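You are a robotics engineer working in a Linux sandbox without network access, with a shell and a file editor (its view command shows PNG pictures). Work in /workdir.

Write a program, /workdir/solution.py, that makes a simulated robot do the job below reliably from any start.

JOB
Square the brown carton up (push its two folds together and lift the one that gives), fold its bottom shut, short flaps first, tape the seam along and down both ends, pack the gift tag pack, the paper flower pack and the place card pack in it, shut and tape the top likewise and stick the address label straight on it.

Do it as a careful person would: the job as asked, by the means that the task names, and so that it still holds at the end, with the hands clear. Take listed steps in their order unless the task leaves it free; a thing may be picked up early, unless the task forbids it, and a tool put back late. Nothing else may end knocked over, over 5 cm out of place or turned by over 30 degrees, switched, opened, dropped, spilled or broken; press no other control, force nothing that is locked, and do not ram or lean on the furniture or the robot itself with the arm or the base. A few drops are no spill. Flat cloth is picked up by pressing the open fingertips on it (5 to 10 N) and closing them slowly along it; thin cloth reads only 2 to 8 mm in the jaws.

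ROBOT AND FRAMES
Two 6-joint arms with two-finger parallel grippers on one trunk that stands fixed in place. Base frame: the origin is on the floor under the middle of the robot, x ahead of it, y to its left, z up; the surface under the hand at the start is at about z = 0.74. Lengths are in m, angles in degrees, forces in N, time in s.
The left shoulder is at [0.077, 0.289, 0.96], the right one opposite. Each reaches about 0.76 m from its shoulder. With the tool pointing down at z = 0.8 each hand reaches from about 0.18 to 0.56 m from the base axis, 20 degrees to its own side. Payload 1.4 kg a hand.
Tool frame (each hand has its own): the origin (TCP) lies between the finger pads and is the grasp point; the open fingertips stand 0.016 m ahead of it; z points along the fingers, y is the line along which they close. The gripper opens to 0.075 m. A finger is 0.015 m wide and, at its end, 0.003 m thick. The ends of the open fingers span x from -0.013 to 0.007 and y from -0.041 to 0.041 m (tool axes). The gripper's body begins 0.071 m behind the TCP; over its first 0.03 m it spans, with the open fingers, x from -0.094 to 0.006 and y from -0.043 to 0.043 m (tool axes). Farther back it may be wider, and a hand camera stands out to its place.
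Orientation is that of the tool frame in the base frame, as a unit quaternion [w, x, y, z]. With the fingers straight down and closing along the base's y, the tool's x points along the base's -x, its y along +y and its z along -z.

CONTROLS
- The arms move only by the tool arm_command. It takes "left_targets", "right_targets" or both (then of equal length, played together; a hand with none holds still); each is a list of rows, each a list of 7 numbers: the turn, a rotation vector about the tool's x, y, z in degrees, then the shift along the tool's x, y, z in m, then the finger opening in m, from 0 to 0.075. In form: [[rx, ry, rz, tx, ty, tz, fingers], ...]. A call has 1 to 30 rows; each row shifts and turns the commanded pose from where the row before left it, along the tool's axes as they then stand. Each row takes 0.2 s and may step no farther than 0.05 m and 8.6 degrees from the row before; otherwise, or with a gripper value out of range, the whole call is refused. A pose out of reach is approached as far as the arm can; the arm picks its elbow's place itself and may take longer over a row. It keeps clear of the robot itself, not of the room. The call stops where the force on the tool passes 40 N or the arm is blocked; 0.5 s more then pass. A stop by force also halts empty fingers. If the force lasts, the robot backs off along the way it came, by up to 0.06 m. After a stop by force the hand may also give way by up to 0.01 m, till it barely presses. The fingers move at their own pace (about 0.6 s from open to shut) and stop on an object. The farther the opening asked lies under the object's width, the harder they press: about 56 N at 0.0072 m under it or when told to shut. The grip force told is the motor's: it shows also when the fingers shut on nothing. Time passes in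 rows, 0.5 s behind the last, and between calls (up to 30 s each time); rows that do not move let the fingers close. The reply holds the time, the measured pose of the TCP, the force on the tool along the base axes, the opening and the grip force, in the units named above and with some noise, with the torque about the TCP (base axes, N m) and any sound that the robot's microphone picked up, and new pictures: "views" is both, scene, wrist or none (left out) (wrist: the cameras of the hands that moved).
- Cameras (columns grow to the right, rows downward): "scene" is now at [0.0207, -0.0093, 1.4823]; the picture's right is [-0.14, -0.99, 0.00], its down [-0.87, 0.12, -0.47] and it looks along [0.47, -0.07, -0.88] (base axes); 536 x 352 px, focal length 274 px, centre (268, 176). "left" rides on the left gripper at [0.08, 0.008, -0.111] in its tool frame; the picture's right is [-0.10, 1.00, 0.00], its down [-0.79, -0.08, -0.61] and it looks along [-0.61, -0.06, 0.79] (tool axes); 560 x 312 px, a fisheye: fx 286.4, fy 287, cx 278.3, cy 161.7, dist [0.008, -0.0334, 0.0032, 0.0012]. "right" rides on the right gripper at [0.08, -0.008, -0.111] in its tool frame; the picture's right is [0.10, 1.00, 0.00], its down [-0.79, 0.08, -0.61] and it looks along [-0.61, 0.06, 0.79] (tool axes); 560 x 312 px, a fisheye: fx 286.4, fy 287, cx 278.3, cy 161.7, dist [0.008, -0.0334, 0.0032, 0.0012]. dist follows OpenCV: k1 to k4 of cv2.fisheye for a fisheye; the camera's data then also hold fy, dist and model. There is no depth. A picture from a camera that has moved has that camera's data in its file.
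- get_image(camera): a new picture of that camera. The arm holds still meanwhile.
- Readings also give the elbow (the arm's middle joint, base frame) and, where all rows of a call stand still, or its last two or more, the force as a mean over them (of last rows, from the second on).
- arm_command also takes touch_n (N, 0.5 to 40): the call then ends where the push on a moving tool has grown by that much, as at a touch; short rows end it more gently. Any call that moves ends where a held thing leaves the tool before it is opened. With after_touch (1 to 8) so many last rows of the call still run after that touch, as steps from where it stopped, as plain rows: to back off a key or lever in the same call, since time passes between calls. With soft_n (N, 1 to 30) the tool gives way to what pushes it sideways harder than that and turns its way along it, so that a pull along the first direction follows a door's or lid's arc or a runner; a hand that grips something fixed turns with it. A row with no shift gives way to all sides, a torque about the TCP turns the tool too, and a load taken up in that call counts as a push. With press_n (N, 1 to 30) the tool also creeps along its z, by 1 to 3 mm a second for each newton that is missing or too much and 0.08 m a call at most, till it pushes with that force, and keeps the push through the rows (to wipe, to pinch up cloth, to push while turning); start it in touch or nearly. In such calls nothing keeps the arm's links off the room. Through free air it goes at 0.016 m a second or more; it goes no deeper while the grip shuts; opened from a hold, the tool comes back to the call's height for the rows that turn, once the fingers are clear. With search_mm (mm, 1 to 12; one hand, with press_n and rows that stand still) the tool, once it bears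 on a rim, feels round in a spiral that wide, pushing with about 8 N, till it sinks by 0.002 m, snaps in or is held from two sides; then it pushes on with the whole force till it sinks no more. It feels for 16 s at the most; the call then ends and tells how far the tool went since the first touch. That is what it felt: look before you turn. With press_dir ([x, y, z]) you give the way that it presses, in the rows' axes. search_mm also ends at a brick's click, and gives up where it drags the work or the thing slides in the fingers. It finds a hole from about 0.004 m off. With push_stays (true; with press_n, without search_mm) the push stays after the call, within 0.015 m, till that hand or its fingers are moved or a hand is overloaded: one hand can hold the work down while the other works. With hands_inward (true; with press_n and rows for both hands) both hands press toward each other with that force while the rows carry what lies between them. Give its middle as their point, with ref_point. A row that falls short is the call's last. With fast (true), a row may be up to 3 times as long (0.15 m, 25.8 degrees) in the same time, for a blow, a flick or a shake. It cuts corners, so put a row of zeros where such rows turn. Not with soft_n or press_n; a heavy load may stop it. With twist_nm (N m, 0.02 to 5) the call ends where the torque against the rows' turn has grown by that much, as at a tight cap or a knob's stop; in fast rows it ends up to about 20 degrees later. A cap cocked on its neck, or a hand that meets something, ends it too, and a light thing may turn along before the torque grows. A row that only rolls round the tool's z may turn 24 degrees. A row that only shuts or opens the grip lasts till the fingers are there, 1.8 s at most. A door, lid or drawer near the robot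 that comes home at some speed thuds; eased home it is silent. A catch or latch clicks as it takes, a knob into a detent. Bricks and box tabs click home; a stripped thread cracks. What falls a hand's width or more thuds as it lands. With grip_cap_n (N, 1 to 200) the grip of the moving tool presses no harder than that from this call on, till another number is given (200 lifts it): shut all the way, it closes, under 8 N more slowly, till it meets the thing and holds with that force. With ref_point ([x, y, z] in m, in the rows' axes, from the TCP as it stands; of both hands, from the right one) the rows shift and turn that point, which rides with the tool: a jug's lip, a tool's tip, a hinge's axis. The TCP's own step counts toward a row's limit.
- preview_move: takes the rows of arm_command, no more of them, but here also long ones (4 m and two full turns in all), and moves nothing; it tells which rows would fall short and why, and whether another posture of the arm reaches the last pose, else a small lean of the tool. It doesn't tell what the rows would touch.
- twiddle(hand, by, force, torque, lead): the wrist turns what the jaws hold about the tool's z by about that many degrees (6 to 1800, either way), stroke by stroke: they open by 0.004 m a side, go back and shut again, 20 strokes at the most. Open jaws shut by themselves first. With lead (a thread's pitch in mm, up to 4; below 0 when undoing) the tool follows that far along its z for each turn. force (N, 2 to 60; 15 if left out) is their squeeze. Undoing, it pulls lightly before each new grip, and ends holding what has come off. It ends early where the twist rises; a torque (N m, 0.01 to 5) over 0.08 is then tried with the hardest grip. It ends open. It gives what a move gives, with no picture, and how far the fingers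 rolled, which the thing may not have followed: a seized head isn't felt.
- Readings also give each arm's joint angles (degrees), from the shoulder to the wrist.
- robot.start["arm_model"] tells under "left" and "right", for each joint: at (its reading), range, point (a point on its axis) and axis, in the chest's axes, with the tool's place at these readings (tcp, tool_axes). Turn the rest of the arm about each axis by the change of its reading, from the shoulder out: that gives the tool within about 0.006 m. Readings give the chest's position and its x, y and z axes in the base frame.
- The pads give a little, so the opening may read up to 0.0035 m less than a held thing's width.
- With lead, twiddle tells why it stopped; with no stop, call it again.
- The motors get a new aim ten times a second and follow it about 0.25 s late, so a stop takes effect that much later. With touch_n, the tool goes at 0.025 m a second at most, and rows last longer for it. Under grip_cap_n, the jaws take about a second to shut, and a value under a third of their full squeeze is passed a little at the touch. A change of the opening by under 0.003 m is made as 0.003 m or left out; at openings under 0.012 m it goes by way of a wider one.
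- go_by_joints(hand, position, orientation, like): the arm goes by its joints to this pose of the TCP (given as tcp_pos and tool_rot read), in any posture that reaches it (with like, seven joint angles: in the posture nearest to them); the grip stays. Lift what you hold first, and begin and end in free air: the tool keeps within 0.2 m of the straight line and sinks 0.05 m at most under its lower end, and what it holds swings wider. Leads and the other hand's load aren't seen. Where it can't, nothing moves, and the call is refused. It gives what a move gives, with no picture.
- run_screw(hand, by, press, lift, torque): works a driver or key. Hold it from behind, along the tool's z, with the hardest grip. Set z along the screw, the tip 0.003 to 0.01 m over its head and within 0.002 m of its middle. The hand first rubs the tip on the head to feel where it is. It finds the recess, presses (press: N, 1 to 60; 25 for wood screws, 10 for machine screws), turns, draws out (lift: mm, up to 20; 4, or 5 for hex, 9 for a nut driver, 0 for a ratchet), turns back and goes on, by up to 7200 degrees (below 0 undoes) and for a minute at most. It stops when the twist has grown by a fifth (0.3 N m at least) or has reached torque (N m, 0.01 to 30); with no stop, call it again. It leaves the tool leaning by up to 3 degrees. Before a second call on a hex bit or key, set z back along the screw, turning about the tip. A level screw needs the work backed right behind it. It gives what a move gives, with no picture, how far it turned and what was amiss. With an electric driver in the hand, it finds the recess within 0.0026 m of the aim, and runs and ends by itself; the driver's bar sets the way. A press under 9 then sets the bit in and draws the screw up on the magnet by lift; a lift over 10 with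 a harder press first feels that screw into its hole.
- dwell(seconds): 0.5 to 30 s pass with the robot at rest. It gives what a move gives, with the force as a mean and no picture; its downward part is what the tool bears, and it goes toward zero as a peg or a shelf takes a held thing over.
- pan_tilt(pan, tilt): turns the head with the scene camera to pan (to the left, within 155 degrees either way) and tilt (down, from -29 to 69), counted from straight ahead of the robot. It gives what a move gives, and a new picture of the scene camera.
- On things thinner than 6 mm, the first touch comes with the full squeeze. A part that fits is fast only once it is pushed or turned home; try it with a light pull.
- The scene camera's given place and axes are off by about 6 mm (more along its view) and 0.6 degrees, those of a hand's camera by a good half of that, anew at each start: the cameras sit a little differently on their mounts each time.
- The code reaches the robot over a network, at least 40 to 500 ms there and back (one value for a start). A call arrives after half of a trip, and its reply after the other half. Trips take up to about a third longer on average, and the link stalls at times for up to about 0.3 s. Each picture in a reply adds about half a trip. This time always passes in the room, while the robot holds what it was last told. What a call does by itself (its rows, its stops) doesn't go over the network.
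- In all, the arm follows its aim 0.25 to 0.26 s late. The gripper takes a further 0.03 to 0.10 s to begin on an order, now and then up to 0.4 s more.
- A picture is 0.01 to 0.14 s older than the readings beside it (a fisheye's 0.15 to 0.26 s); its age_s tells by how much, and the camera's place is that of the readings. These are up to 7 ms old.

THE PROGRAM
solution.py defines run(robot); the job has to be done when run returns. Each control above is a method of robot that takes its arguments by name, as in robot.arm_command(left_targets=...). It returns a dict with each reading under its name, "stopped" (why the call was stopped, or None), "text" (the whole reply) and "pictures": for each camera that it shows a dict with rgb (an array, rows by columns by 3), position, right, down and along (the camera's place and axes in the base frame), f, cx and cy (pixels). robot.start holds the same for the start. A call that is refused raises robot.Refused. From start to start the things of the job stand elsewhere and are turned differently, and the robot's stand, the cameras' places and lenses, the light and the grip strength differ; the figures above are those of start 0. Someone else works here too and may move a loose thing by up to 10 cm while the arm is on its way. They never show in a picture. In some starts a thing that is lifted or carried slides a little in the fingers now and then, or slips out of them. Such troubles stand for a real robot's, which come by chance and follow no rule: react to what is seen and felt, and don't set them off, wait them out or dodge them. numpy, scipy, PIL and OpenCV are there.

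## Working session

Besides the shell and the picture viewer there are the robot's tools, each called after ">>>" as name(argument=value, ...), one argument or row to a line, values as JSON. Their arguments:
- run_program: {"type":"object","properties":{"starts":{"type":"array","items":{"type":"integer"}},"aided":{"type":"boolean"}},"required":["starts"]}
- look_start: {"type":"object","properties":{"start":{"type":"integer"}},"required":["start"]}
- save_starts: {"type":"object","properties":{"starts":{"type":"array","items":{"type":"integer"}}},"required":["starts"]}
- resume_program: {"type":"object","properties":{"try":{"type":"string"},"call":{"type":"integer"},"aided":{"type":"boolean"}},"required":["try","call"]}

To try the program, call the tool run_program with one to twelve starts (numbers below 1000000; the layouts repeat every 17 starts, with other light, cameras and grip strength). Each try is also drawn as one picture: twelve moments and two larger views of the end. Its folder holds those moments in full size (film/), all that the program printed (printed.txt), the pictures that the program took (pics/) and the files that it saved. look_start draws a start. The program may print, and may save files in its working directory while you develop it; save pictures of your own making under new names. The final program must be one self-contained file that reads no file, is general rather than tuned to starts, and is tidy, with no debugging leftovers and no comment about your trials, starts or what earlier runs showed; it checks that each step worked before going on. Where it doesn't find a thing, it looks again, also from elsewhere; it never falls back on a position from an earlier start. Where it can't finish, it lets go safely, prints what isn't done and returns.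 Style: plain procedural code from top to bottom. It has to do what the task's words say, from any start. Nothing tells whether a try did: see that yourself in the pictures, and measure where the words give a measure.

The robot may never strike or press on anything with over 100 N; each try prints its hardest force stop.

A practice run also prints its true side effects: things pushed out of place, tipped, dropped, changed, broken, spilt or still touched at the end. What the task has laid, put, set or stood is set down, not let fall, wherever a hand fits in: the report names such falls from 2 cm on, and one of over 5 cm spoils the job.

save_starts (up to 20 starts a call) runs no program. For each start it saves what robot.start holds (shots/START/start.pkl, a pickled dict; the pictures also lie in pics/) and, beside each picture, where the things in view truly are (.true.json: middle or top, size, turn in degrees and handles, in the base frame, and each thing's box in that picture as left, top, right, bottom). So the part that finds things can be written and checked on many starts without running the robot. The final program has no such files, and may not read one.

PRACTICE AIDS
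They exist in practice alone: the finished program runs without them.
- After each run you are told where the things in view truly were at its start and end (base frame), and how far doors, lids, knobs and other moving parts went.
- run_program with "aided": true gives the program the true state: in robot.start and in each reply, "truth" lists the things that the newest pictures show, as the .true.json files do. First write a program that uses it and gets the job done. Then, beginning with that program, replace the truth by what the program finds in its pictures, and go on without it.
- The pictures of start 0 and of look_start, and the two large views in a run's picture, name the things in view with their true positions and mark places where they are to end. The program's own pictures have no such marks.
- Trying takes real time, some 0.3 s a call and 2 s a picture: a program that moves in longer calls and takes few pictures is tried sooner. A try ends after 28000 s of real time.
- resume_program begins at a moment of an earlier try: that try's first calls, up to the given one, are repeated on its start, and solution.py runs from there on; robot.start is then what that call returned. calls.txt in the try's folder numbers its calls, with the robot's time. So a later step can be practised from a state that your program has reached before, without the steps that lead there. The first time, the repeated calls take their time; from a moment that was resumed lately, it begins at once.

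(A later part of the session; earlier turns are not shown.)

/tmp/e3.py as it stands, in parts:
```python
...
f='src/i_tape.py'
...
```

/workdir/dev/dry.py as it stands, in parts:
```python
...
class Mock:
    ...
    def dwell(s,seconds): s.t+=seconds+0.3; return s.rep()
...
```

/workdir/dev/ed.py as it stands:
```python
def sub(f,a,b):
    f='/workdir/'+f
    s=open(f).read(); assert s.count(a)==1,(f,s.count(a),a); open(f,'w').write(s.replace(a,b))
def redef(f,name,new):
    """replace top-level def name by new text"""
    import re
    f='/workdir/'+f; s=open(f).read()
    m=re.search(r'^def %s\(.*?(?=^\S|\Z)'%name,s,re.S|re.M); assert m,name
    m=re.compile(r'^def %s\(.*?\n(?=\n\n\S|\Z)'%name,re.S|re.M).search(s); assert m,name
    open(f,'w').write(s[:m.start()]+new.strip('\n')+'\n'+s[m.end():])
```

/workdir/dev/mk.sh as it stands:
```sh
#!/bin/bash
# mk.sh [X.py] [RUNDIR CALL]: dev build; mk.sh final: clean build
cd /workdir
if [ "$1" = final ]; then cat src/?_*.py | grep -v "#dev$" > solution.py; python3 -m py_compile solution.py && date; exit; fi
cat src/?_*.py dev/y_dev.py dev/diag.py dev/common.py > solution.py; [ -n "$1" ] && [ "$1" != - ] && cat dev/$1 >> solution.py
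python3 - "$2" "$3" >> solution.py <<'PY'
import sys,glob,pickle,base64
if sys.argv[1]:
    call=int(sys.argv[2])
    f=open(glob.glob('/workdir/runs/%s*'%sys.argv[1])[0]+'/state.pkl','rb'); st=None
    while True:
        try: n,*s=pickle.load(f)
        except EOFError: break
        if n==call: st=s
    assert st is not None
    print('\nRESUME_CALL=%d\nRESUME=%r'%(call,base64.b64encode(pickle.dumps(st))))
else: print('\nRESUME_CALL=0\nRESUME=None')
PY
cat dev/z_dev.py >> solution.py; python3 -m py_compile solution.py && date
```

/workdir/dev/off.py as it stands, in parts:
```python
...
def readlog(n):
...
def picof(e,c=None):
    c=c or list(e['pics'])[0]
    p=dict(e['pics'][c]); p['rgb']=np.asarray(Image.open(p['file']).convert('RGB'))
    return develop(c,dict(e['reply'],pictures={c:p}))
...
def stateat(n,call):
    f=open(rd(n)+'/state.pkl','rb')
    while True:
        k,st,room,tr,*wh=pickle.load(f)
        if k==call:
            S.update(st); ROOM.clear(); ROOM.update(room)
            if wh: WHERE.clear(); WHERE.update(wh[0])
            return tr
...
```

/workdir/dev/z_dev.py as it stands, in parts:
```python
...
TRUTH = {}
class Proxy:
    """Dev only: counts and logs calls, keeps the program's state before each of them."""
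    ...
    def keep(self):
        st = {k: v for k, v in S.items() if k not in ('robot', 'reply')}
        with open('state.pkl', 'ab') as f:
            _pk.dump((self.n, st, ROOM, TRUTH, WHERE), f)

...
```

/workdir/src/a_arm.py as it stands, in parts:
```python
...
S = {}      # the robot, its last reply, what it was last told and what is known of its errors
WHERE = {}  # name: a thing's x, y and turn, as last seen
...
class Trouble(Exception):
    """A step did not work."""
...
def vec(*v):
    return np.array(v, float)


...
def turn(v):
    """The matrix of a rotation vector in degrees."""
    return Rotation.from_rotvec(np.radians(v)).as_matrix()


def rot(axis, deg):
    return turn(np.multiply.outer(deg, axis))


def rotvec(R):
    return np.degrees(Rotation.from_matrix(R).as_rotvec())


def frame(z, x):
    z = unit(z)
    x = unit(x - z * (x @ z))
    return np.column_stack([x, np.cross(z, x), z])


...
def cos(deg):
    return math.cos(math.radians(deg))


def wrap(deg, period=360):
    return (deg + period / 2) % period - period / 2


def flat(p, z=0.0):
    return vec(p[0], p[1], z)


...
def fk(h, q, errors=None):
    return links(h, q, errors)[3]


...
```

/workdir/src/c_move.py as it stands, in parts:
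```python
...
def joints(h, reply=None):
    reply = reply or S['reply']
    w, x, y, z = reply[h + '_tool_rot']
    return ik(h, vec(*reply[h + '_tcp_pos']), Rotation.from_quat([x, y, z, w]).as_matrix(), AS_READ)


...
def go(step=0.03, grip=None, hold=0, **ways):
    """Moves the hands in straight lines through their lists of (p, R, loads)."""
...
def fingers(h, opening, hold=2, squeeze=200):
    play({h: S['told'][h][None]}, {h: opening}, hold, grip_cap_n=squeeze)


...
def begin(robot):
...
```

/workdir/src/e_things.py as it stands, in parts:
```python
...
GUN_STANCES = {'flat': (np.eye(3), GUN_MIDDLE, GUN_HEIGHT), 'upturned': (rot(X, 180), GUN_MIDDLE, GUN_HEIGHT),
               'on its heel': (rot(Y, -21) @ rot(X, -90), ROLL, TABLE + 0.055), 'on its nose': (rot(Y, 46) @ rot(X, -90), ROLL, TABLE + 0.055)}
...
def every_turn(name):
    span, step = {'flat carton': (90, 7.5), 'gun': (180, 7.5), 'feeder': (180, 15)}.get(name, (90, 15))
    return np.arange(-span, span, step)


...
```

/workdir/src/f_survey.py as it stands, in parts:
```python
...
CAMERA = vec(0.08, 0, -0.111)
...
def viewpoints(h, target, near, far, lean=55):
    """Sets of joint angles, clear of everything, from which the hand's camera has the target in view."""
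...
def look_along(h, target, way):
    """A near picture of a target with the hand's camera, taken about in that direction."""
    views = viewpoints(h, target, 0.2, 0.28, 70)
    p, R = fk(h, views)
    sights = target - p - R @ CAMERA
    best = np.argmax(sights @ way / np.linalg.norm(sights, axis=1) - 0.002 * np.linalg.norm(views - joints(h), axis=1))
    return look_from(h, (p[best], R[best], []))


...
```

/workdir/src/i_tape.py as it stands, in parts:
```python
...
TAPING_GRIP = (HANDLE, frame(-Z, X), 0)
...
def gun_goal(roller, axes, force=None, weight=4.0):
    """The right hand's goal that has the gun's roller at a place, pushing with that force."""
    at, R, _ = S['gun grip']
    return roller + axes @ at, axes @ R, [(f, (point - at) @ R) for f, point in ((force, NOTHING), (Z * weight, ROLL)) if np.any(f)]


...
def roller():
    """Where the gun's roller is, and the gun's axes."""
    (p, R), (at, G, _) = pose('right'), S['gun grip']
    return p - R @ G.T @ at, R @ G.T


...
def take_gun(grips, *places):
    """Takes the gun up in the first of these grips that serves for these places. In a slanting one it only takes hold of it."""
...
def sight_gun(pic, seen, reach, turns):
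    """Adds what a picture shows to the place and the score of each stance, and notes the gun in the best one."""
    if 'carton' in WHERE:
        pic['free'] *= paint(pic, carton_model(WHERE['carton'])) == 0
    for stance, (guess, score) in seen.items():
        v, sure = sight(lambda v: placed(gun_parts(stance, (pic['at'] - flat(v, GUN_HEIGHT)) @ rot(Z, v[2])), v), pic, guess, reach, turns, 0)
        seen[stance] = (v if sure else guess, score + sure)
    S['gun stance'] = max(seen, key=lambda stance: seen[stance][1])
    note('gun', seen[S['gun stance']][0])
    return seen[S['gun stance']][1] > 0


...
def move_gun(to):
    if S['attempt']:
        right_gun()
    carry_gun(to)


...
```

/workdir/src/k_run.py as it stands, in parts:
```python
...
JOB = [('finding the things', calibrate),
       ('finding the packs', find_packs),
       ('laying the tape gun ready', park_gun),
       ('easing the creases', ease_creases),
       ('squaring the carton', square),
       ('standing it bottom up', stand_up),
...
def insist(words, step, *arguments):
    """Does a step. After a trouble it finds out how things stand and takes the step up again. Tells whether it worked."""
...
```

```bash
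cd /workdir; for r in 63 68 71 72 75 77 78 84; do echo == $r; grep -o "drop [0-9.]*\|\[#[0-9]* [a-z]* \|left the tool" runs/094_start$r/printed.txt | tr '\n' ' '; echo; done; cat dev/x8.py
```

```text
== 63
drop 0.88 [#150 flat  [#161 flat  [#172 flat  [#183 flat  drop 0.63 [#276 heel  [#287 flat  [#298 flat  [#323 flat  left the tool [#357 heel  [#366 flat  [#377 flat  [#388 flat  
== 68
drop 0.79 [#156 flat  [#167 flat  drop 0.71 [#254 flat  [#265 flat  drop 0.42 [#515 heel  [#524 flat  [#535 flat  [#546 flat  
== 71

== 72
drop 0.62 [#149 flat  [#160 flat  drop 0.68 [#254 heel  [#263 flat  [#274 flat  [#285 flat  drop 0.40 [#496 heel  [#505 flat  [#516 flat  [#527 flat  
== 75
drop 0.09 [#167 flat  [#178 flat  drop 0.64 [#257 heel  [#266 flat  [#277 flat  [#288 flat  left the tool drop 0.71 [#507 flat  [#518 flat  [#529 flat  
== 77
drop 0.19 [#166 heel  [#175 flat  [#186 flat  drop 1.00 [#247 rned  [#275 nose  [#284 nose  [#315 nose  [#324 flat  left the tool drop 0.77 [#601 rned  [#629 flat  
== 78
drop 0.89 [#155 flat  [#166 flat  left the tool drop 0.07 [#462 flat  [#473 flat  [#484 flat  drop 0.84 [#548 rned  [#576 flat  left the tool 
== 84
drop 0.63 [#155 heel  [#164 flat  [#175 flat  [#186 flat  drop 0.08 [#287 heel  [#296 flat  [#307 flat  drop 0.24 [#486 heel  [#495 flat  [#506 flat  [#517 flat  drop 0.35 


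def conv(v):
    return np.r_[(flat(v) + rot(Z, v[2]) @ GUN_MIDDLE)[:2], v[2]]


_ffg = find_fallen_gun


def find_fallen_gun():
    _ffg()
    t = TRUTH['blue tape gun']
    print('\n#%d fallen' % S['robot'].n, t['centre'], t['yaw'], end=' ')
    cmp_thing('gun')
    print('   ease', round(max(grip_ease(g) for g in MOVING_GRIPS if not g[2]), 1), S['sounds']); S['sounds'].clear()


def retry():
    if not S.get('again'):
        S['again'] = True
        raise Trouble('slipped')
    park_gun()


def run(robot):
    begin(robot); resync()
    for h in HANDS[::-1]: restate(h)

    if RESUME_CALL in (376, 188): S['parking'], S['gun home'], WHERE['gun'] = conv(S['parking']), conv(S['gun home']), conv(WHERE['gun'])
    insist('park', retry)
    t = TRUTH['blue tape gun']; print(t['centre'], t['yaw'], t['tilt'])
    WHERE.pop('carton', None)
    insist('away', withdraw)
```

```bash
cd /workdir; sed -n '228,238p' runs/094_start77/calls.txt; cat > solution.py <<'EOF'
def run(robot):
    robot.dwell(seconds=1)
EOF
```

```text
228 450.6 s arm_command
229 451.5 s arm_command
230 456.1 s arm_command
231 457.5 s arm_command
232 458.9 s arm_command
233 461.1 s arm_command
234 462.3 s arm_command
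235 464.2 s arm_command
236 465.6 s arm_command
237 470.4 s arm_command
238 474.8 s arm_command
```

>>> resume_program(
  try="094_start77",
  call=236,
  aided=true,
)

```text
start 77: the program ran to its end; ended at 467 s after 1 calls; force stops 0; side effects: none; picture: runs/095_start77/film.png
truly, at the start (base frame, m): brown carton middle [0.499, -0.193, 0.742], turned -118.0 degrees; gift tag pack middle [0.366, -0.004, 0.752], turned -171.0 degrees; brown carton inside top [0.464, -0.175, 0.818], turned -118.0 degrees; paper flower pack middle [0.404, 0.136, 0.757], turned -117.0 degrees; place card pack middle [0.512, 0.03, 0.755], turned -94.0 degrees; address label middle [0.621, 0.046, 0.815], turned -59.0 degrees; brown carton back bottom flap middle [0.355, -0.287, 0.751], turned to 0.0 degrees (shut 90.0, open 0.0); brown carton front bottom flap middle [0.425, -0.154, 0.742], turned to 0.0 degrees (shut 90.0, open 0.0); brown carton right bottom flap middle [0.342, -0.32, 0.744], turned to -0.0 degrees (shut 90.0, open 0.0); brown carton left bottom flap middle [0.445, -0.125, 0.748], turned to 0.0 degrees (shut 90.0, open 0.0); brown carton back wall middle [0.429, -0.326, 0.751], turned to 178.0 degrees (shut 90.0, open 0.0); brown carton left wall middle [0.515, -0.162, 0.748], turned to 2.0 degrees (shut 90.0, open 0.0); brown carton back top flap middle [0.503, -0.365, 0.751], turned to 0.0 degrees (shut 90.0, open 0.0); brown carton front top flap middle [0.573, -0.232, 0.742], turned to 0.0 degrees (shut 90.0, open 0.0); brown carton left top flap middle [0.586, -0.199, 0.748], turned to 0.0 degrees (shut 90.0, open 0.0)
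truly, at the end (base frame, m): brown carton middle [0.514, -0.181, 0.861], turned 96.0 degrees; gift tag pack middle [0.366, -0.004, 0.752], turned -171.0 degrees; brown carton inside top [0.438, -0.19, 0.901], turned 96.0 degrees; paper flower pack middle [0.404, 0.136, 0.757], turned -117.0 degrees; place card pack middle [0.512, 0.03, 0.755], turned -94.0 degrees; address label middle [0.621, 0.046, 0.815], turned -59.0 degrees; brown carton right bottom flap middle [0.429, -0.115, 0.903], turned to 90.0 degrees (shut 90.0, open 0.0); brown carton right wall middle [0.425, -0.077, 0.861], turned to 88.4 degrees (shut 90.0, open 0.0); brown carton back bottom flap middle [0.399, -0.19, 0.907], turned to 90.3 degrees (shut 90.0, open 0.0); brown carton front bottom flap middle [0.476, -0.185, 0.907], turned to 90.3 degrees (shut 90.0, open 0.0); brown carton back wall middle [0.361, -0.194, 0.861], turned to 91.6 degrees (shut 90.0, open 0.0); brown carton left bottom flap middle [0.447, -0.261, 0.903], turned to 90.7 degrees (shut 90.0, open 0.0); brown carton right top flap middle [0.426, -0.077, 0.782], turned to -0.0 degrees (shut 90.0, open 0.0); brown carton back top flap middle [0.362, -0.194, 0.778], turned to 0.5 degrees (shut 90.0, open 0.0); brown carton front top flap middle [0.514, -0.181, 0.778], turned to 1.2 degrees (shut 90.0, open 0.0); brown carton left wall middle [0.45, -0.299, 0.861], turned to 88.4 degrees (shut 90.0, open 0.0)
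truly, parts that move: brown carton back bottom flap turns from 90 (shut) to 0 (open) degrees: 0 at the start, -29.3 to 90.3 on the way, 90.3 at the end; brown carton front bottom flap turns from 90 (shut) to 0 (open) degrees: 0 at the start, -27.2 to 90.4 on the way, 90.3 at the end; brown carton right bottom flap turns from 90 (shut) to 0 (open) degrees: -0 at the start, -0 to 151 on the way, 90 at the end; brown carton left bottom flap turns from 90 (shut) to 0 (open) degrees: 0 at the start, 0 to 152.3 on the way, 90.7 at the end; brown carton back wall turns from 90 (shut) to 0 (open) degrees: 178 at the start, 45 to 178 on the way, 91.6 at the end; brown carton left wall turns from 90 (shut) to 0 (open) degrees: 2 at the start, 2 to 135 on the way, 88.4 at the end; brown carton back top flap turns from 90 (shut) to 0 (open) degrees: 0 at the start, -0.5 to 3.9 on the way, 0.5 at the end; brown carton front top flap turns from 90 (shut) to 0 (open) degrees: 0 at the start, -2.1 to 2.4 on the way, 1.2 at the end
```

>>> resume_program(
  try="094_start77",
  call=271,
  aided=true,
)

```text
start 77: the program ran to its end; ended at 536 s after 1 calls; force stops 0; side effects: none; picture: runs/096_start77/film.png
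truly, at the start (base frame, m): brown carton middle [0.499, -0.193, 0.742], turned -118.0 degrees; gift tag pack middle [0.366, -0.004, 0.752], turned -171.0 degrees; brown carton inside top [0.464, -0.175, 0.818], turned -118.0 degrees; paper flower pack middle [0.404, 0.136, 0.757], turned -117.0 degrees; place card pack middle [0.512, 0.03, 0.755], turned -94.0 degrees; address label middle [0.621, 0.046, 0.815], turned -59.0 degrees; brown carton back bottom flap middle [0.355, -0.287, 0.751], turned to 0.0 degrees (shut 90.0, open 0.0); brown carton front bottom flap middle [0.425, -0.154, 0.742], turned to 0.0 degrees (shut 90.0, open 0.0); brown carton right bottom flap middle [0.342, -0.32, 0.744], turned to -0.0 degrees (shut 90.0, open 0.0); brown carton left bottom flap middle [0.445, -0.125, 0.748], turned to 0.0 degrees (shut 90.0, open 0.0); brown carton back wall middle [0.429, -0.326, 0.751], turned to 178.0 degrees (shut 90.0, open 0.0); brown carton left wall middle [0.515, -0.162, 0.748], turned to 2.0 degrees (shut 90.0, open 0.0); brown carton back top flap middle [0.503, -0.365, 0.751], turned to 0.0 degrees (shut 90.0, open 0.0); brown carton front top flap middle [0.573, -0.232, 0.742], turned to 0.0 degrees (shut 90.0, open 0.0); brown carton left top flap middle [0.586, -0.199, 0.748], turned to 0.0 degrees (shut 90.0, open 0.0)
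truly, at the end (base frame, m): brown carton middle [0.514, -0.181, 0.861], turned 96.0 degrees; gift tag pack middle [0.366, -0.004, 0.752], turned -171.0 degrees; brown carton inside top [0.438, -0.19, 0.901], turned 96.0 degrees; paper flower pack middle [0.404, 0.136, 0.757], turned -117.0 degrees; place card pack middle [0.512, 0.03, 0.755], turned -94.0 degrees; address label middle [0.621, 0.046, 0.815], turned -59.0 degrees; blue tape gun middle [0.475, -0.474, 0.827], turned -46.0 degrees; brown carton left wall middle [0.45, -0.299, 0.861], turned to 88.4 degrees (shut 90.0, open 0.0); brown carton left bottom flap middle [0.447, -0.261, 0.903], turned to 90.7 degrees (shut 90.0, open 0.0); brown carton back wall middle [0.361, -0.194, 0.861], turned to 91.6 degrees (shut 90.0, open 0.0); brown carton back bottom flap middle [0.399, -0.19, 0.907], turned to 90.3 degrees (shut 90.0, open 0.0); brown carton left top flap middle [0.45, -0.299, 0.782], turned to -0.0 degrees (shut 90.0, open 0.0)
truly, parts that move: brown carton back bottom flap turns from 90 (shut) to 0 (open) degrees: 0 at the start, 0 to 90.3 on the way, 90.3 at the end; brown carton front bottom flap turns from 90 (shut) to 0 (open) degrees: 0 at the start, 0 to 90.3 on the way, 90.3 at the end; brown carton right bottom flap turns from 90 (shut) to 0 (open) degrees: -0 at the start, -0 to 90 on the way, 90 at the end; brown carton left bottom flap turns from 90 (shut) to 0 (open) degrees: 0 at the start, 0 to 90.7 on the way, 90.7 at the end; brown carton back wall turns from 90 (shut) to 0 (open) degrees: 178 at the start, 91.6 to 178 on the way, 91.6 at the end; brown carton left wall turns from 90 (shut) to 0 (open) degrees: 2 at the start, 2 to 88.4 on the way, 88.4 at the end; brown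 carton back top flap turns from 90 (shut) to 0 (open) degrees: 0 at the start, 0 to 0.5 on the way, 0.5 at the end; brown carton front top flap turns from 90 (shut) to 0 (open) degrees: 0 at the start, 0 to 1.2 on the way, 1.2 at the end
```

>>> resume_program(
  try="094_start77",
  call=330,
  aided=true,
)

```text
start 77: the program ran to its end; ended at 697 s after 1 calls; force stops 0; side effects: order gun is still touched; picture: runs/097_start77/film.png
truly, at the start (base frame, m): brown carton middle [0.499, -0.193, 0.742], turned -118.0 degrees; gift tag pack middle [0.366, -0.004, 0.752], turned -171.0 degrees; brown carton inside top [0.464, -0.175, 0.818], turned -118.0 degrees; paper flower pack middle [0.404, 0.136, 0.757], turned -117.0 degrees; place card pack middle [0.512, 0.03, 0.755], turned -94.0 degrees; address label middle [0.621, 0.046, 0.815], turned -59.0 degrees; brown carton back bottom flap middle [0.355, -0.287, 0.751], turned to 0.0 degrees (shut 90.0, open 0.0); brown carton front bottom flap middle [0.425, -0.154, 0.742], turned to 0.0 degrees (shut 90.0, open 0.0); brown carton right bottom flap middle [0.342, -0.32, 0.744], turned to -0.0 degrees (shut 90.0, open 0.0); brown carton left bottom flap middle [0.445, -0.125, 0.748], turned to 0.0 degrees (shut 90.0, open 0.0); brown carton back wall middle [0.429, -0.326, 0.751], turned to 178.0 degrees (shut 90.0, open 0.0); brown carton left wall middle [0.515, -0.162, 0.748], turned to 2.0 degrees (shut 90.0, open 0.0); brown carton back top flap middle [0.503, -0.365, 0.751], turned to 0.0 degrees (shut 90.0, open 0.0); brown carton front top flap middle [0.573, -0.232, 0.742], turned to 0.0 degrees (shut 90.0, open 0.0); brown carton left top flap middle [0.586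, -0.199, 0.748], turned to 0.0 degrees (shut 90.0, open 0.0)
truly, at the end (base frame, m): brown carton middle [0.514, -0.181, 0.861], turned 96.0 degrees; gift tag pack middle [0.366, -0.004, 0.752], turned -171.0 degrees; brown carton inside top [0.438, -0.19, 0.901], turned 96.0 degrees; paper flower pack middle [0.404, 0.136, 0.757], turned -117.0 degrees; place card pack middle [0.512, 0.03, 0.755], turned -94.0 degrees; address label middle [0.621, 0.046, 0.815], turned -59.0 degrees; blue tape gun middle [0.32, -0.597, 0.806], turned -7.0 degrees; brown carton left top flap middle [0.45, -0.299, 0.782], turned to -0.0 degrees (shut 90.0, open 0.0); brown carton left wall middle [0.45, -0.299, 0.861], turned to 88.4 degrees (shut 90.0, open 0.0); brown carton left bottom flap middle [0.447, -0.261, 0.903], turned to 90.7 degrees (shut 90.0, open 0.0); brown carton back top flap middle [0.362, -0.194, 0.778], turned to 0.5 degrees (shut 90.0, open 0.0); brown carton back wall middle [0.361, -0.194, 0.861], turned to 91.6 degrees (shut 90.0, open 0.0)
truly, parts that move: brown carton back bottom flap turns from 90 (shut) to 0 (open) degrees: 0 at the start, 0 to 90.3 on the way, 90.3 at the end; brown carton front bottom flap turns from 90 (shut) to 0 (open) degrees: 0 at the start, 0 to 90.3 on the way, 90.3 at the end; brown carton right bottom flap turns from 90 (shut) to 0 (open) degrees: -0 at the start, -0 to 90 on the way, 90 at the end; brown carton left bottom flap turns from 90 (shut) to 0 (open) degrees: 0 at the start, 0 to 90.7 on the way, 90.7 at the end; brown carton back wall turns from 90 (shut) to 0 (open) degrees: 178 at the start, 91.6 to 178 on the way, 91.6 at the end; brown carton left wall turns from 90 (shut) to 0 (open) degrees: 2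 at the start, 2 to 88.4 on the way, 88.4 at the end; brown carton back top flap turns from 90 (shut) to 0 (open) degrees: 0 at the start, 0 to 0.5 on the way, 0.5 at the end; brown carton front top flap turns from 90 (shut) to 0 (open) degrees: 0 at the start, 0 to 0 on the way, 0 at the end
```

>>> resume_program(
  try="094_start77",
  call=700,
  aided=true,
)

```text
start 77: the program ran to its end; ended at 1405 s after 1 calls; force stops 0; side effects: order cards on the floor; order cards was dropped, not set down; order gun was dropped, not set down; picture: runs/098_start77/film.png
truly, at the start (base frame, m): brown carton middle [0.499, -0.193, 0.742], turned -118.0 degrees; gift tag pack middle [0.366, -0.004, 0.752], turned -171.0 degrees; brown carton inside top [0.464, -0.175, 0.818], turned -118.0 degrees; paper flower pack middle [0.404, 0.136, 0.757], turned -117.0 degrees; place card pack middle [0.512, 0.03, 0.755], turned -94.0 degrees; address label middle [0.621, 0.046, 0.815], turned -59.0 degrees; brown carton back bottom flap middle [0.355, -0.287, 0.751], turned to 0.0 degrees (shut 90.0, open 0.0); brown carton front bottom flap middle [0.425, -0.154, 0.742], turned to 0.0 degrees (shut 90.0, open 0.0); brown carton right bottom flap middle [0.342, -0.32, 0.744], turned to -0.0 degrees (shut 90.0, open 0.0); brown carton left bottom flap middle [0.445, -0.125, 0.748], turned to 0.0 degrees (shut 90.0, open 0.0); brown carton back wall middle [0.429, -0.326, 0.751], turned to 178.0 degrees (shut 90.0, open 0.0); brown carton left wall middle [0.515, -0.162, 0.748], turned to 2.0 degrees (shut 90.0, open 0.0); brown carton back top flap middle [0.503, -0.365, 0.751], turned to 0.0 degrees (shut 90.0, open 0.0); brown carton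 front top flap middle [0.573, -0.232, 0.742], turned to 0.0 degrees (shut 90.0, open 0.0); brown carton left top flap middle [0.586, -0.199, 0.748], turned to 0.0 degrees (shut 90.0, open 0.0)
truly, at the end (base frame, m): brown carton middle [0.509, -0.182, 0.787], turned -86.0 degrees; paper flower pack middle [0.457, -0.179, 0.763], turned -85.0 degrees; address label middle [0.403, -0.173, 0.835], turned -175.0 degrees; brown carton right top flap middle [0.436, -0.263, 0.829], turned to 90.5 degrees (shut 90.0, open 0.0); brown carton left top flap middle [0.428, -0.115, 0.829], turned to 90.2 degrees (shut 90.0, open 0.0); brown carton back top flap middle [0.394, -0.193, 0.833], turned to 90.2 degrees (shut 90.0, open 0.0); brown carton left wall middle [0.425, -0.077, 0.787], turned to 88.4 degrees (shut 90.0, open 0.0); brown carton right wall middle [0.439, -0.301, 0.787], turned to 88.4 degrees (shut 90.0, open 0.0); brown carton back wall middle [0.356, -0.196, 0.787], turned to 91.6 degrees (shut 90.0, open 0.0); brown carton front top flap middle [0.47, -0.185, 0.833], turned to 90.3 degrees (shut 90.0, open 0.0); blue tape gun middle [0.573, -0.515, 0.769], turned 114.0 degrees; label feeder middle [0.649, 0.063, 0.777], turned -59.0 degrees
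truly, parts that move: brown carton back bottom flap turns from 90 (shut) to 0 (open) degrees: 0 at the start, 0 to 90.4 on the way, 90 at the end; brown carton front bottom flap turns from 90 (shut) to 0 (open) degrees: 0 at the start, 0 to 90.3 on the way, 90 at the end; brown carton right bottom flap turns from 90 (shut) to 0 (open) degrees: -0 at the start, -0 to 90.4 on the way, 89.7 at the end; brown carton left bottom flap turns from 90 (shut) to 0 (open) degrees: 0 at the start, 0 to 90.7 on the way, 89.7 at the end; brown carton back wall turns from 90 (shut) to 0 (open) degrees: 178 at the start, 91.5 to 178 on the way, 91.6 at the end; brown carton left wall turns from 90 (shut) to 0 (open) degrees: 2 at the start, 2 to 88.5 on the way, 88.4 at the end; brown carton back top flap turns from 90 (shut) to 0 (open) degrees: 0 at the start, -28.6 to 90.3 on the way, 90.2 at the end; brown carton front top flap turns from 90 (shut) to 0 (open) degrees: 0 at the start, -22.1 to 90.4 on the way, 90.3 at the end
```

```bash
cd /workdir; cat > /tmp/v3.py <<'EOF'
exec(open('/workdir/dev/off.py').read())
r='094_start77'; L=readlog(r)
for n in (271,280,289,300,311):
    e=[e for e in L if e['n']==n][0]; stateat(r,n); pic=picof(e)
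    seen = dict.fromkeys(GUN_STANCES, (vec(0.48, -0.55, 0), 0))
    sight_gun(pic, seen, 0.3, every_turn('gun'))
    print(n,{k:(v[0].round(2),round(float(v[1]),2)) for k,v in seen.items()})
EOF
python3 /tmp/v3.py; cat /tmp/u5.py
```

```text
271 {'flat': (array([  0.53,  -0.49, 140.73]), 0.29), 'upturned': (array([  0.8 ,  -0.45, 151.25]), 0.56), 'on its heel': (array([  0.45,  -0.46, 142.46]), 0.5), 'on its nose': (array([  0.48,  -0.5 , -53.42]), 0.59)}
280 {'flat': (array([  0.51,  -0.52, 135.  ]), 0.23), 'upturned': (array([  0.79,  -0.45, 151.51]), 0.55), 'on its heel': (array([  0.44,  -0.47, 134.51]), 0.53), 'on its nose': (array([  0.46,  -0.52, -53.67]), 0.57)}
289 {'flat': (array([ 0.48, -0.55,  0.  ]), 0.0), 'upturned': (array([  0.8 ,  -0.45, 151.37]), 0.55), 'on its heel': (array([  0.41,  -0.5 , 134.87]), 0.5), 'on its nose': (array([  0.43,  -0.55, -60.92]), 0.53)}
300 {'flat': (array([  0.48,  -0.54, 135.14]), 0.26), 'upturned': (array([  0.8 ,  -0.45, 151.38]), 0.56), 'on its heel': (array([  0.41,  -0.5 , 134.76]), 0.47), 'on its nose': (array([  0.43,  -0.55, -60.29]), 0.55)}
311 {'flat': (array([  0.48,  -0.54, 134.89]), 0.28), 'upturned': (array([  0.79,  -0.45, 151.42]), 0.56), 'on its heel': (array([  0.41,  -0.5 , 134.62]), 0.48), 'on its nose': (array([  0.42,  -0.55, -60.92]), 0.59)}
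exec(open('/workdir/dev/off.py').read())
import sys
for r in sys.argv[1:]:
    L=readlog(r)
    for e in L:
        if e['pics'] and any('find_fallen' in t for t in e['tags'][:5]) and not any('find_again' in t for t in e['tags']):
            t=truth(e).get('blue tape gun'); c=list(e['pics'])[0]
            if c=='scene' and e['kw'].get('pan')!=-40: continue
            try: stateat(r,e['n']); pic=picof(e)
            except Exception as x: print(r,e['n'],repr(x)[:50]); continue
            t0=time.time()
            if c=='scene':
                seen=dict.fromkeys(GUN_STANCES,(vec(0.48,-0.55,0),0)); sight_gun(pic,seen,0.3,every_turn('gun'))
            else: sight_gun(pic,seen,0.08,np.arange(-30,31,7.5))
            v=WHERE['gun']
            m=t and flat(t['centre'])+rot(Z,t['yaw'])@vec(0.033,-0.017*cos(t['tilt']),0)
            print(r[:11],e['n'],c[:2],S['gun stance'][-4:],t and (t['tilt'],t['centre'][2],((v[:2]-m[:2])*1000).round().astype(int).tolist(),round(wrap(v[2]-t['yaw']))),' '.join('%.2f'%s for _,s in seen.values()),'%.0fs'%(time.time()-t0))
```

```bash
cd /workdir; cat > /tmp/e2.py <<'EOF'
exec(open('/workdir/dev/ed.py').read())
sub('src/f_survey.py','''    views = viewpoints(h, target, 0.2, 0.28, 70)
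    p, R = fk(h, views)
    sights = target - p - R @ CAMERA
    best = np.argmax(sights @ way / np.linalg.norm(sights, axis=1) - 0.002 * np.linalg.norm(views - joints(h), axis=1))
''','''    views = viewpoints(h, target, 0.2, 0.36, 70)
    p, R = fk(h, views)
    sights = target - p - R @ CAMERA
    distances = np.linalg.norm(sights, axis=1)
    best = np.argmax(sights @ way / distances - distances - 0.002 * np.linalg.norm(views - joints(h), axis=1))
''')
sub('src/i_tape.py','''        seen[stance] = (v if sure else guess, score + sure)
''','''        if sure and v[0] < 0.74:
            seen[stance] = (v, score + sure)
''')
EOF
python3 /tmp/e2.py; cat dev/y_dev.py dev/z_dev.py dev/common.py | head -150
```

```text
def heard(reply):
    return [w.strip() for line in reply['text'].split('\n') if line.startswith('heard:') for w in line[6:].split(',')]


import pickle as _pk, base64 as _b64
np.set_printoptions(precision=4, suppress=True, linewidth=200)
TRUTH = {}


class Proxy:
    """Dev only: counts and logs calls, keeps the program's state before each of them."""

    def __init__(self, robot):
        self.r = robot
        self.start = robot.start
        self.n = RESUME_CALL
        TRUTH.update({t['name']: t for t in robot.start.get('truth', [])})

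    def keep(self):
        st = {k: v for k, v in S.items() if k not in ('robot', 'reply')}
        with open('state.pkl', 'ab') as f:
            _pk.dump((self.n, st, ROOM, TRUTH, WHERE), f)

    def __getattr__(self, name):
        f = getattr(self.r, name)
        if name == 'Refused':
            return f

        def call(**kw):
            self.keep()
            r = f(**kw)
            self.n += 1
            TRUTH.update({t['name']: t for t in r.get('truth', [])})
            import sys
            fr = sys._getframe(1); tags = []
            while fr:
                tags.append('%s:%d' % (fr.f_code.co_name, fr.f_lineno)); fr = fr.f_back
            with open('log.pkl', 'ab') as g:
                _pk.dump(dict(n=self.n, name=name, kw=kw, tags=tags, aim=dict(S.get('aim', {})), errors=dict(S.get('errors', {})), reply={k: v for k, v in r.items() if k != 'pictures'},
                              pics={c: {a: b for a, b in p.items() if a != 'rgb'} for c, p in r.get('pictures', {}).items()}), g)
            odd = [l for l in r['text'].split('\n') if not l.startswith(('t:', 'left_', 'right_', 'chest', 'head', 'left joints', 'right joints', 'pictures', 'stops so far', 'heard'))]
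            if odd and name == 'arm_command' and not r['stopped']:
                print('  #%d' % self.n, [t for t in tags[:6] if t.split(':')[0] not in ('call', 'play', 'go', 'travel')][:2], ' | '.join(odd)[:150])
            return r
        return call


_begin, _run = begin, run


def begin(robot):
    _begin(robot)
    if RESUME:
        st, room, tr, wh = _pk.loads(_b64.b64decode(RESUME))
        S.update(st); ROOM.update(room); WHERE.update(wh); TRUTH.update({**tr, **TRUTH})


def run(robot):
    p = Proxy(robot)
    try:
        _run(p)
    except Exception as e:
        import traceback
        print('EXC', repr(e)[:130], [(f.name, f.lineno) for f in traceback.extract_tb(e.__traceback__)][1:6])
    p.keep()



def resync():
    S['told'] = {h: joints(h) for h in HANDS}
    S['aim'] = {h: (*pose(h), []) for h in HANDS}


def packs_now():
    rim, W = carton()
    print('#%d' % S['robot'].n, [(n[:2], ((vec(*t['centre']) - flat(rim, TABLE)) @ W * 1000).round().astype(int).tolist(), t['yaw'], t['tilt']) for n, t in TRUTH.items() if 'pack' in n], S['sounds'])
    S['sounds'].clear()


def trace(at):
    if LOUD: print(*(at * 1000).round().astype(int), ''.join(w[0] for w in S['sounds']), end='|')


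def done(words):
    odd = sorted({w for w in S['sounds'] if w not in ('rip', 'snap', 'nothing')})
    S['sounds'].clear()
    print('#%d %s' % (S['robot'].n, words[:4]), *odd, end=' ')
    if 'carton' in WHERE and 'brown carton' in TRUTH and words[:4] in ('squa', 'stan', 'tipp'): cmp_carton('')
    elif words[:4] in ('pack', 'fold'): print()
    if 'label' in words and TRUTH: label_now('')


def troubled():
    import sys, traceback
    print('   at #%d t%.0f' % (S['robot'].n, S['reply']['t']), [(f.name, f.lineno) for f in traceback.extract_tb(sys.exc_info()[2]) if f.name not in ('insist', 'go', 'play', 'call', 'both')][:4])


def packed(name):
    v, sure = sight(model_of(name, BERTHS[name][3]), look('right'), WHERE['carton'][:3], 0.08, every_turn(name))
    rim, W = carton()
    print('seen', ((flat(v) - flat(rim)) @ W * 1000).round()[:2], round(v[2]), S['seen'][1:], end=' ')
    if name in TRUTH:
        t = TRUTH[name]; print(((vec(*t['centre']) - flat(rim, TABLE)) @ W * 1000).round().astype(int).tolist(), t['yaw'], t['tilt'], end=' ')


def label_now(tag):
    t = TRUTH['address label']; rim, W = carton()
    print('#%d' % S['robot'].n, tag, ((vec(*t['centre']) - rim) @ W * 1000).round(), t['yaw'], t['tilt'], t['foot_top_z'], 'carton', TRUTH['brown carton']['yaw'], S['sounds'])
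    S['sounds'].clear()
```

```bash
cd /workdir; cat > dev/x10.py <<'EOF'


_ffg, _roll = find_fallen_gun, roll_gun_over


def find_fallen_gun():
    _ffg()
    t = TRUTH['blue tape gun']
    m = flat(t['centre']) + rot(Z, t['yaw']) @ vec(0.033, -0.017 * cos(t['tilt']), 0)
    v = WHERE['gun']
    print('[#%d %s' % (S['robot'].n, S['gun stance'][-4:]), (v * (100, 100, 1)).round().astype(int), 'T%d' % t['tilt'], round(1000 * np.linalg.norm((v - m)[:2])), round(wrap(v[2] - t['yaw'])), end='] ')


def roll_gun_over():
    _roll()
    S['rolled'] = S.get('rolled', 0) + 1


def drop():
    if not S['attempt']:
        take_gun([TAPING_GRIP])
        to, axes = vec(0.43, -0.42, 0.96), frame(-X, vec(0, 0.105, -1))
        t = S['rng'].uniform(0.77, 1.0)
        s, first = roller()
        v = rotvec(first.T @ axes)
        go(right=[gun_goal(s + (to - s) * u, first @ turn(v * u)) for u in np.linspace(0.1, 1, 10) * t], step=0.04)
        fingers('right', 0.04)
        fingers('right', 0.0)
        raise Trouble('drop %.2f' % t)
    move_gun(S['parking'])


def troubled():
    import sys, traceback
    if 'drop' not in str(sys.exc_info()[1]):
        print('   at #%d t%.0f' % (S['robot'].n, S['reply']['t']), [(f.name, f.lineno) for f in traceback.extract_tb(sys.exc_info()[2]) if f.name not in ('insist', 'go', 'play', 'call', 'both')][:5])


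def run(robot):
    robot = Proxy(robot)
    begin(robot)
    for step in JOB[:3]:
        insist(*step)
    S['rng'] = np.random.default_rng(int(WHERE['gun'][0] * 1e7 + WHERE['feeder'][0] * 1e7))
    for k in range(4):
        if not insist('d', drop) or S.get('rolled'): break
    insist('back', put_gun_back)
    insist('away', withdraw)
    robot.keep()
EOF
sed -i 's/    robot = Proxy(robot)\n//' dev/x10.py; python3 - <<'EOF'
s=open('/workdir/dev/x10.py').read().replace("    robot = Proxy(robot)\n","").replace("    robot.keep()\n","")
open('/workdir/dev/x10.py','w').write(s)
EOF
dev/mk.sh x10.py
```

```text
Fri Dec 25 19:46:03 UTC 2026
```

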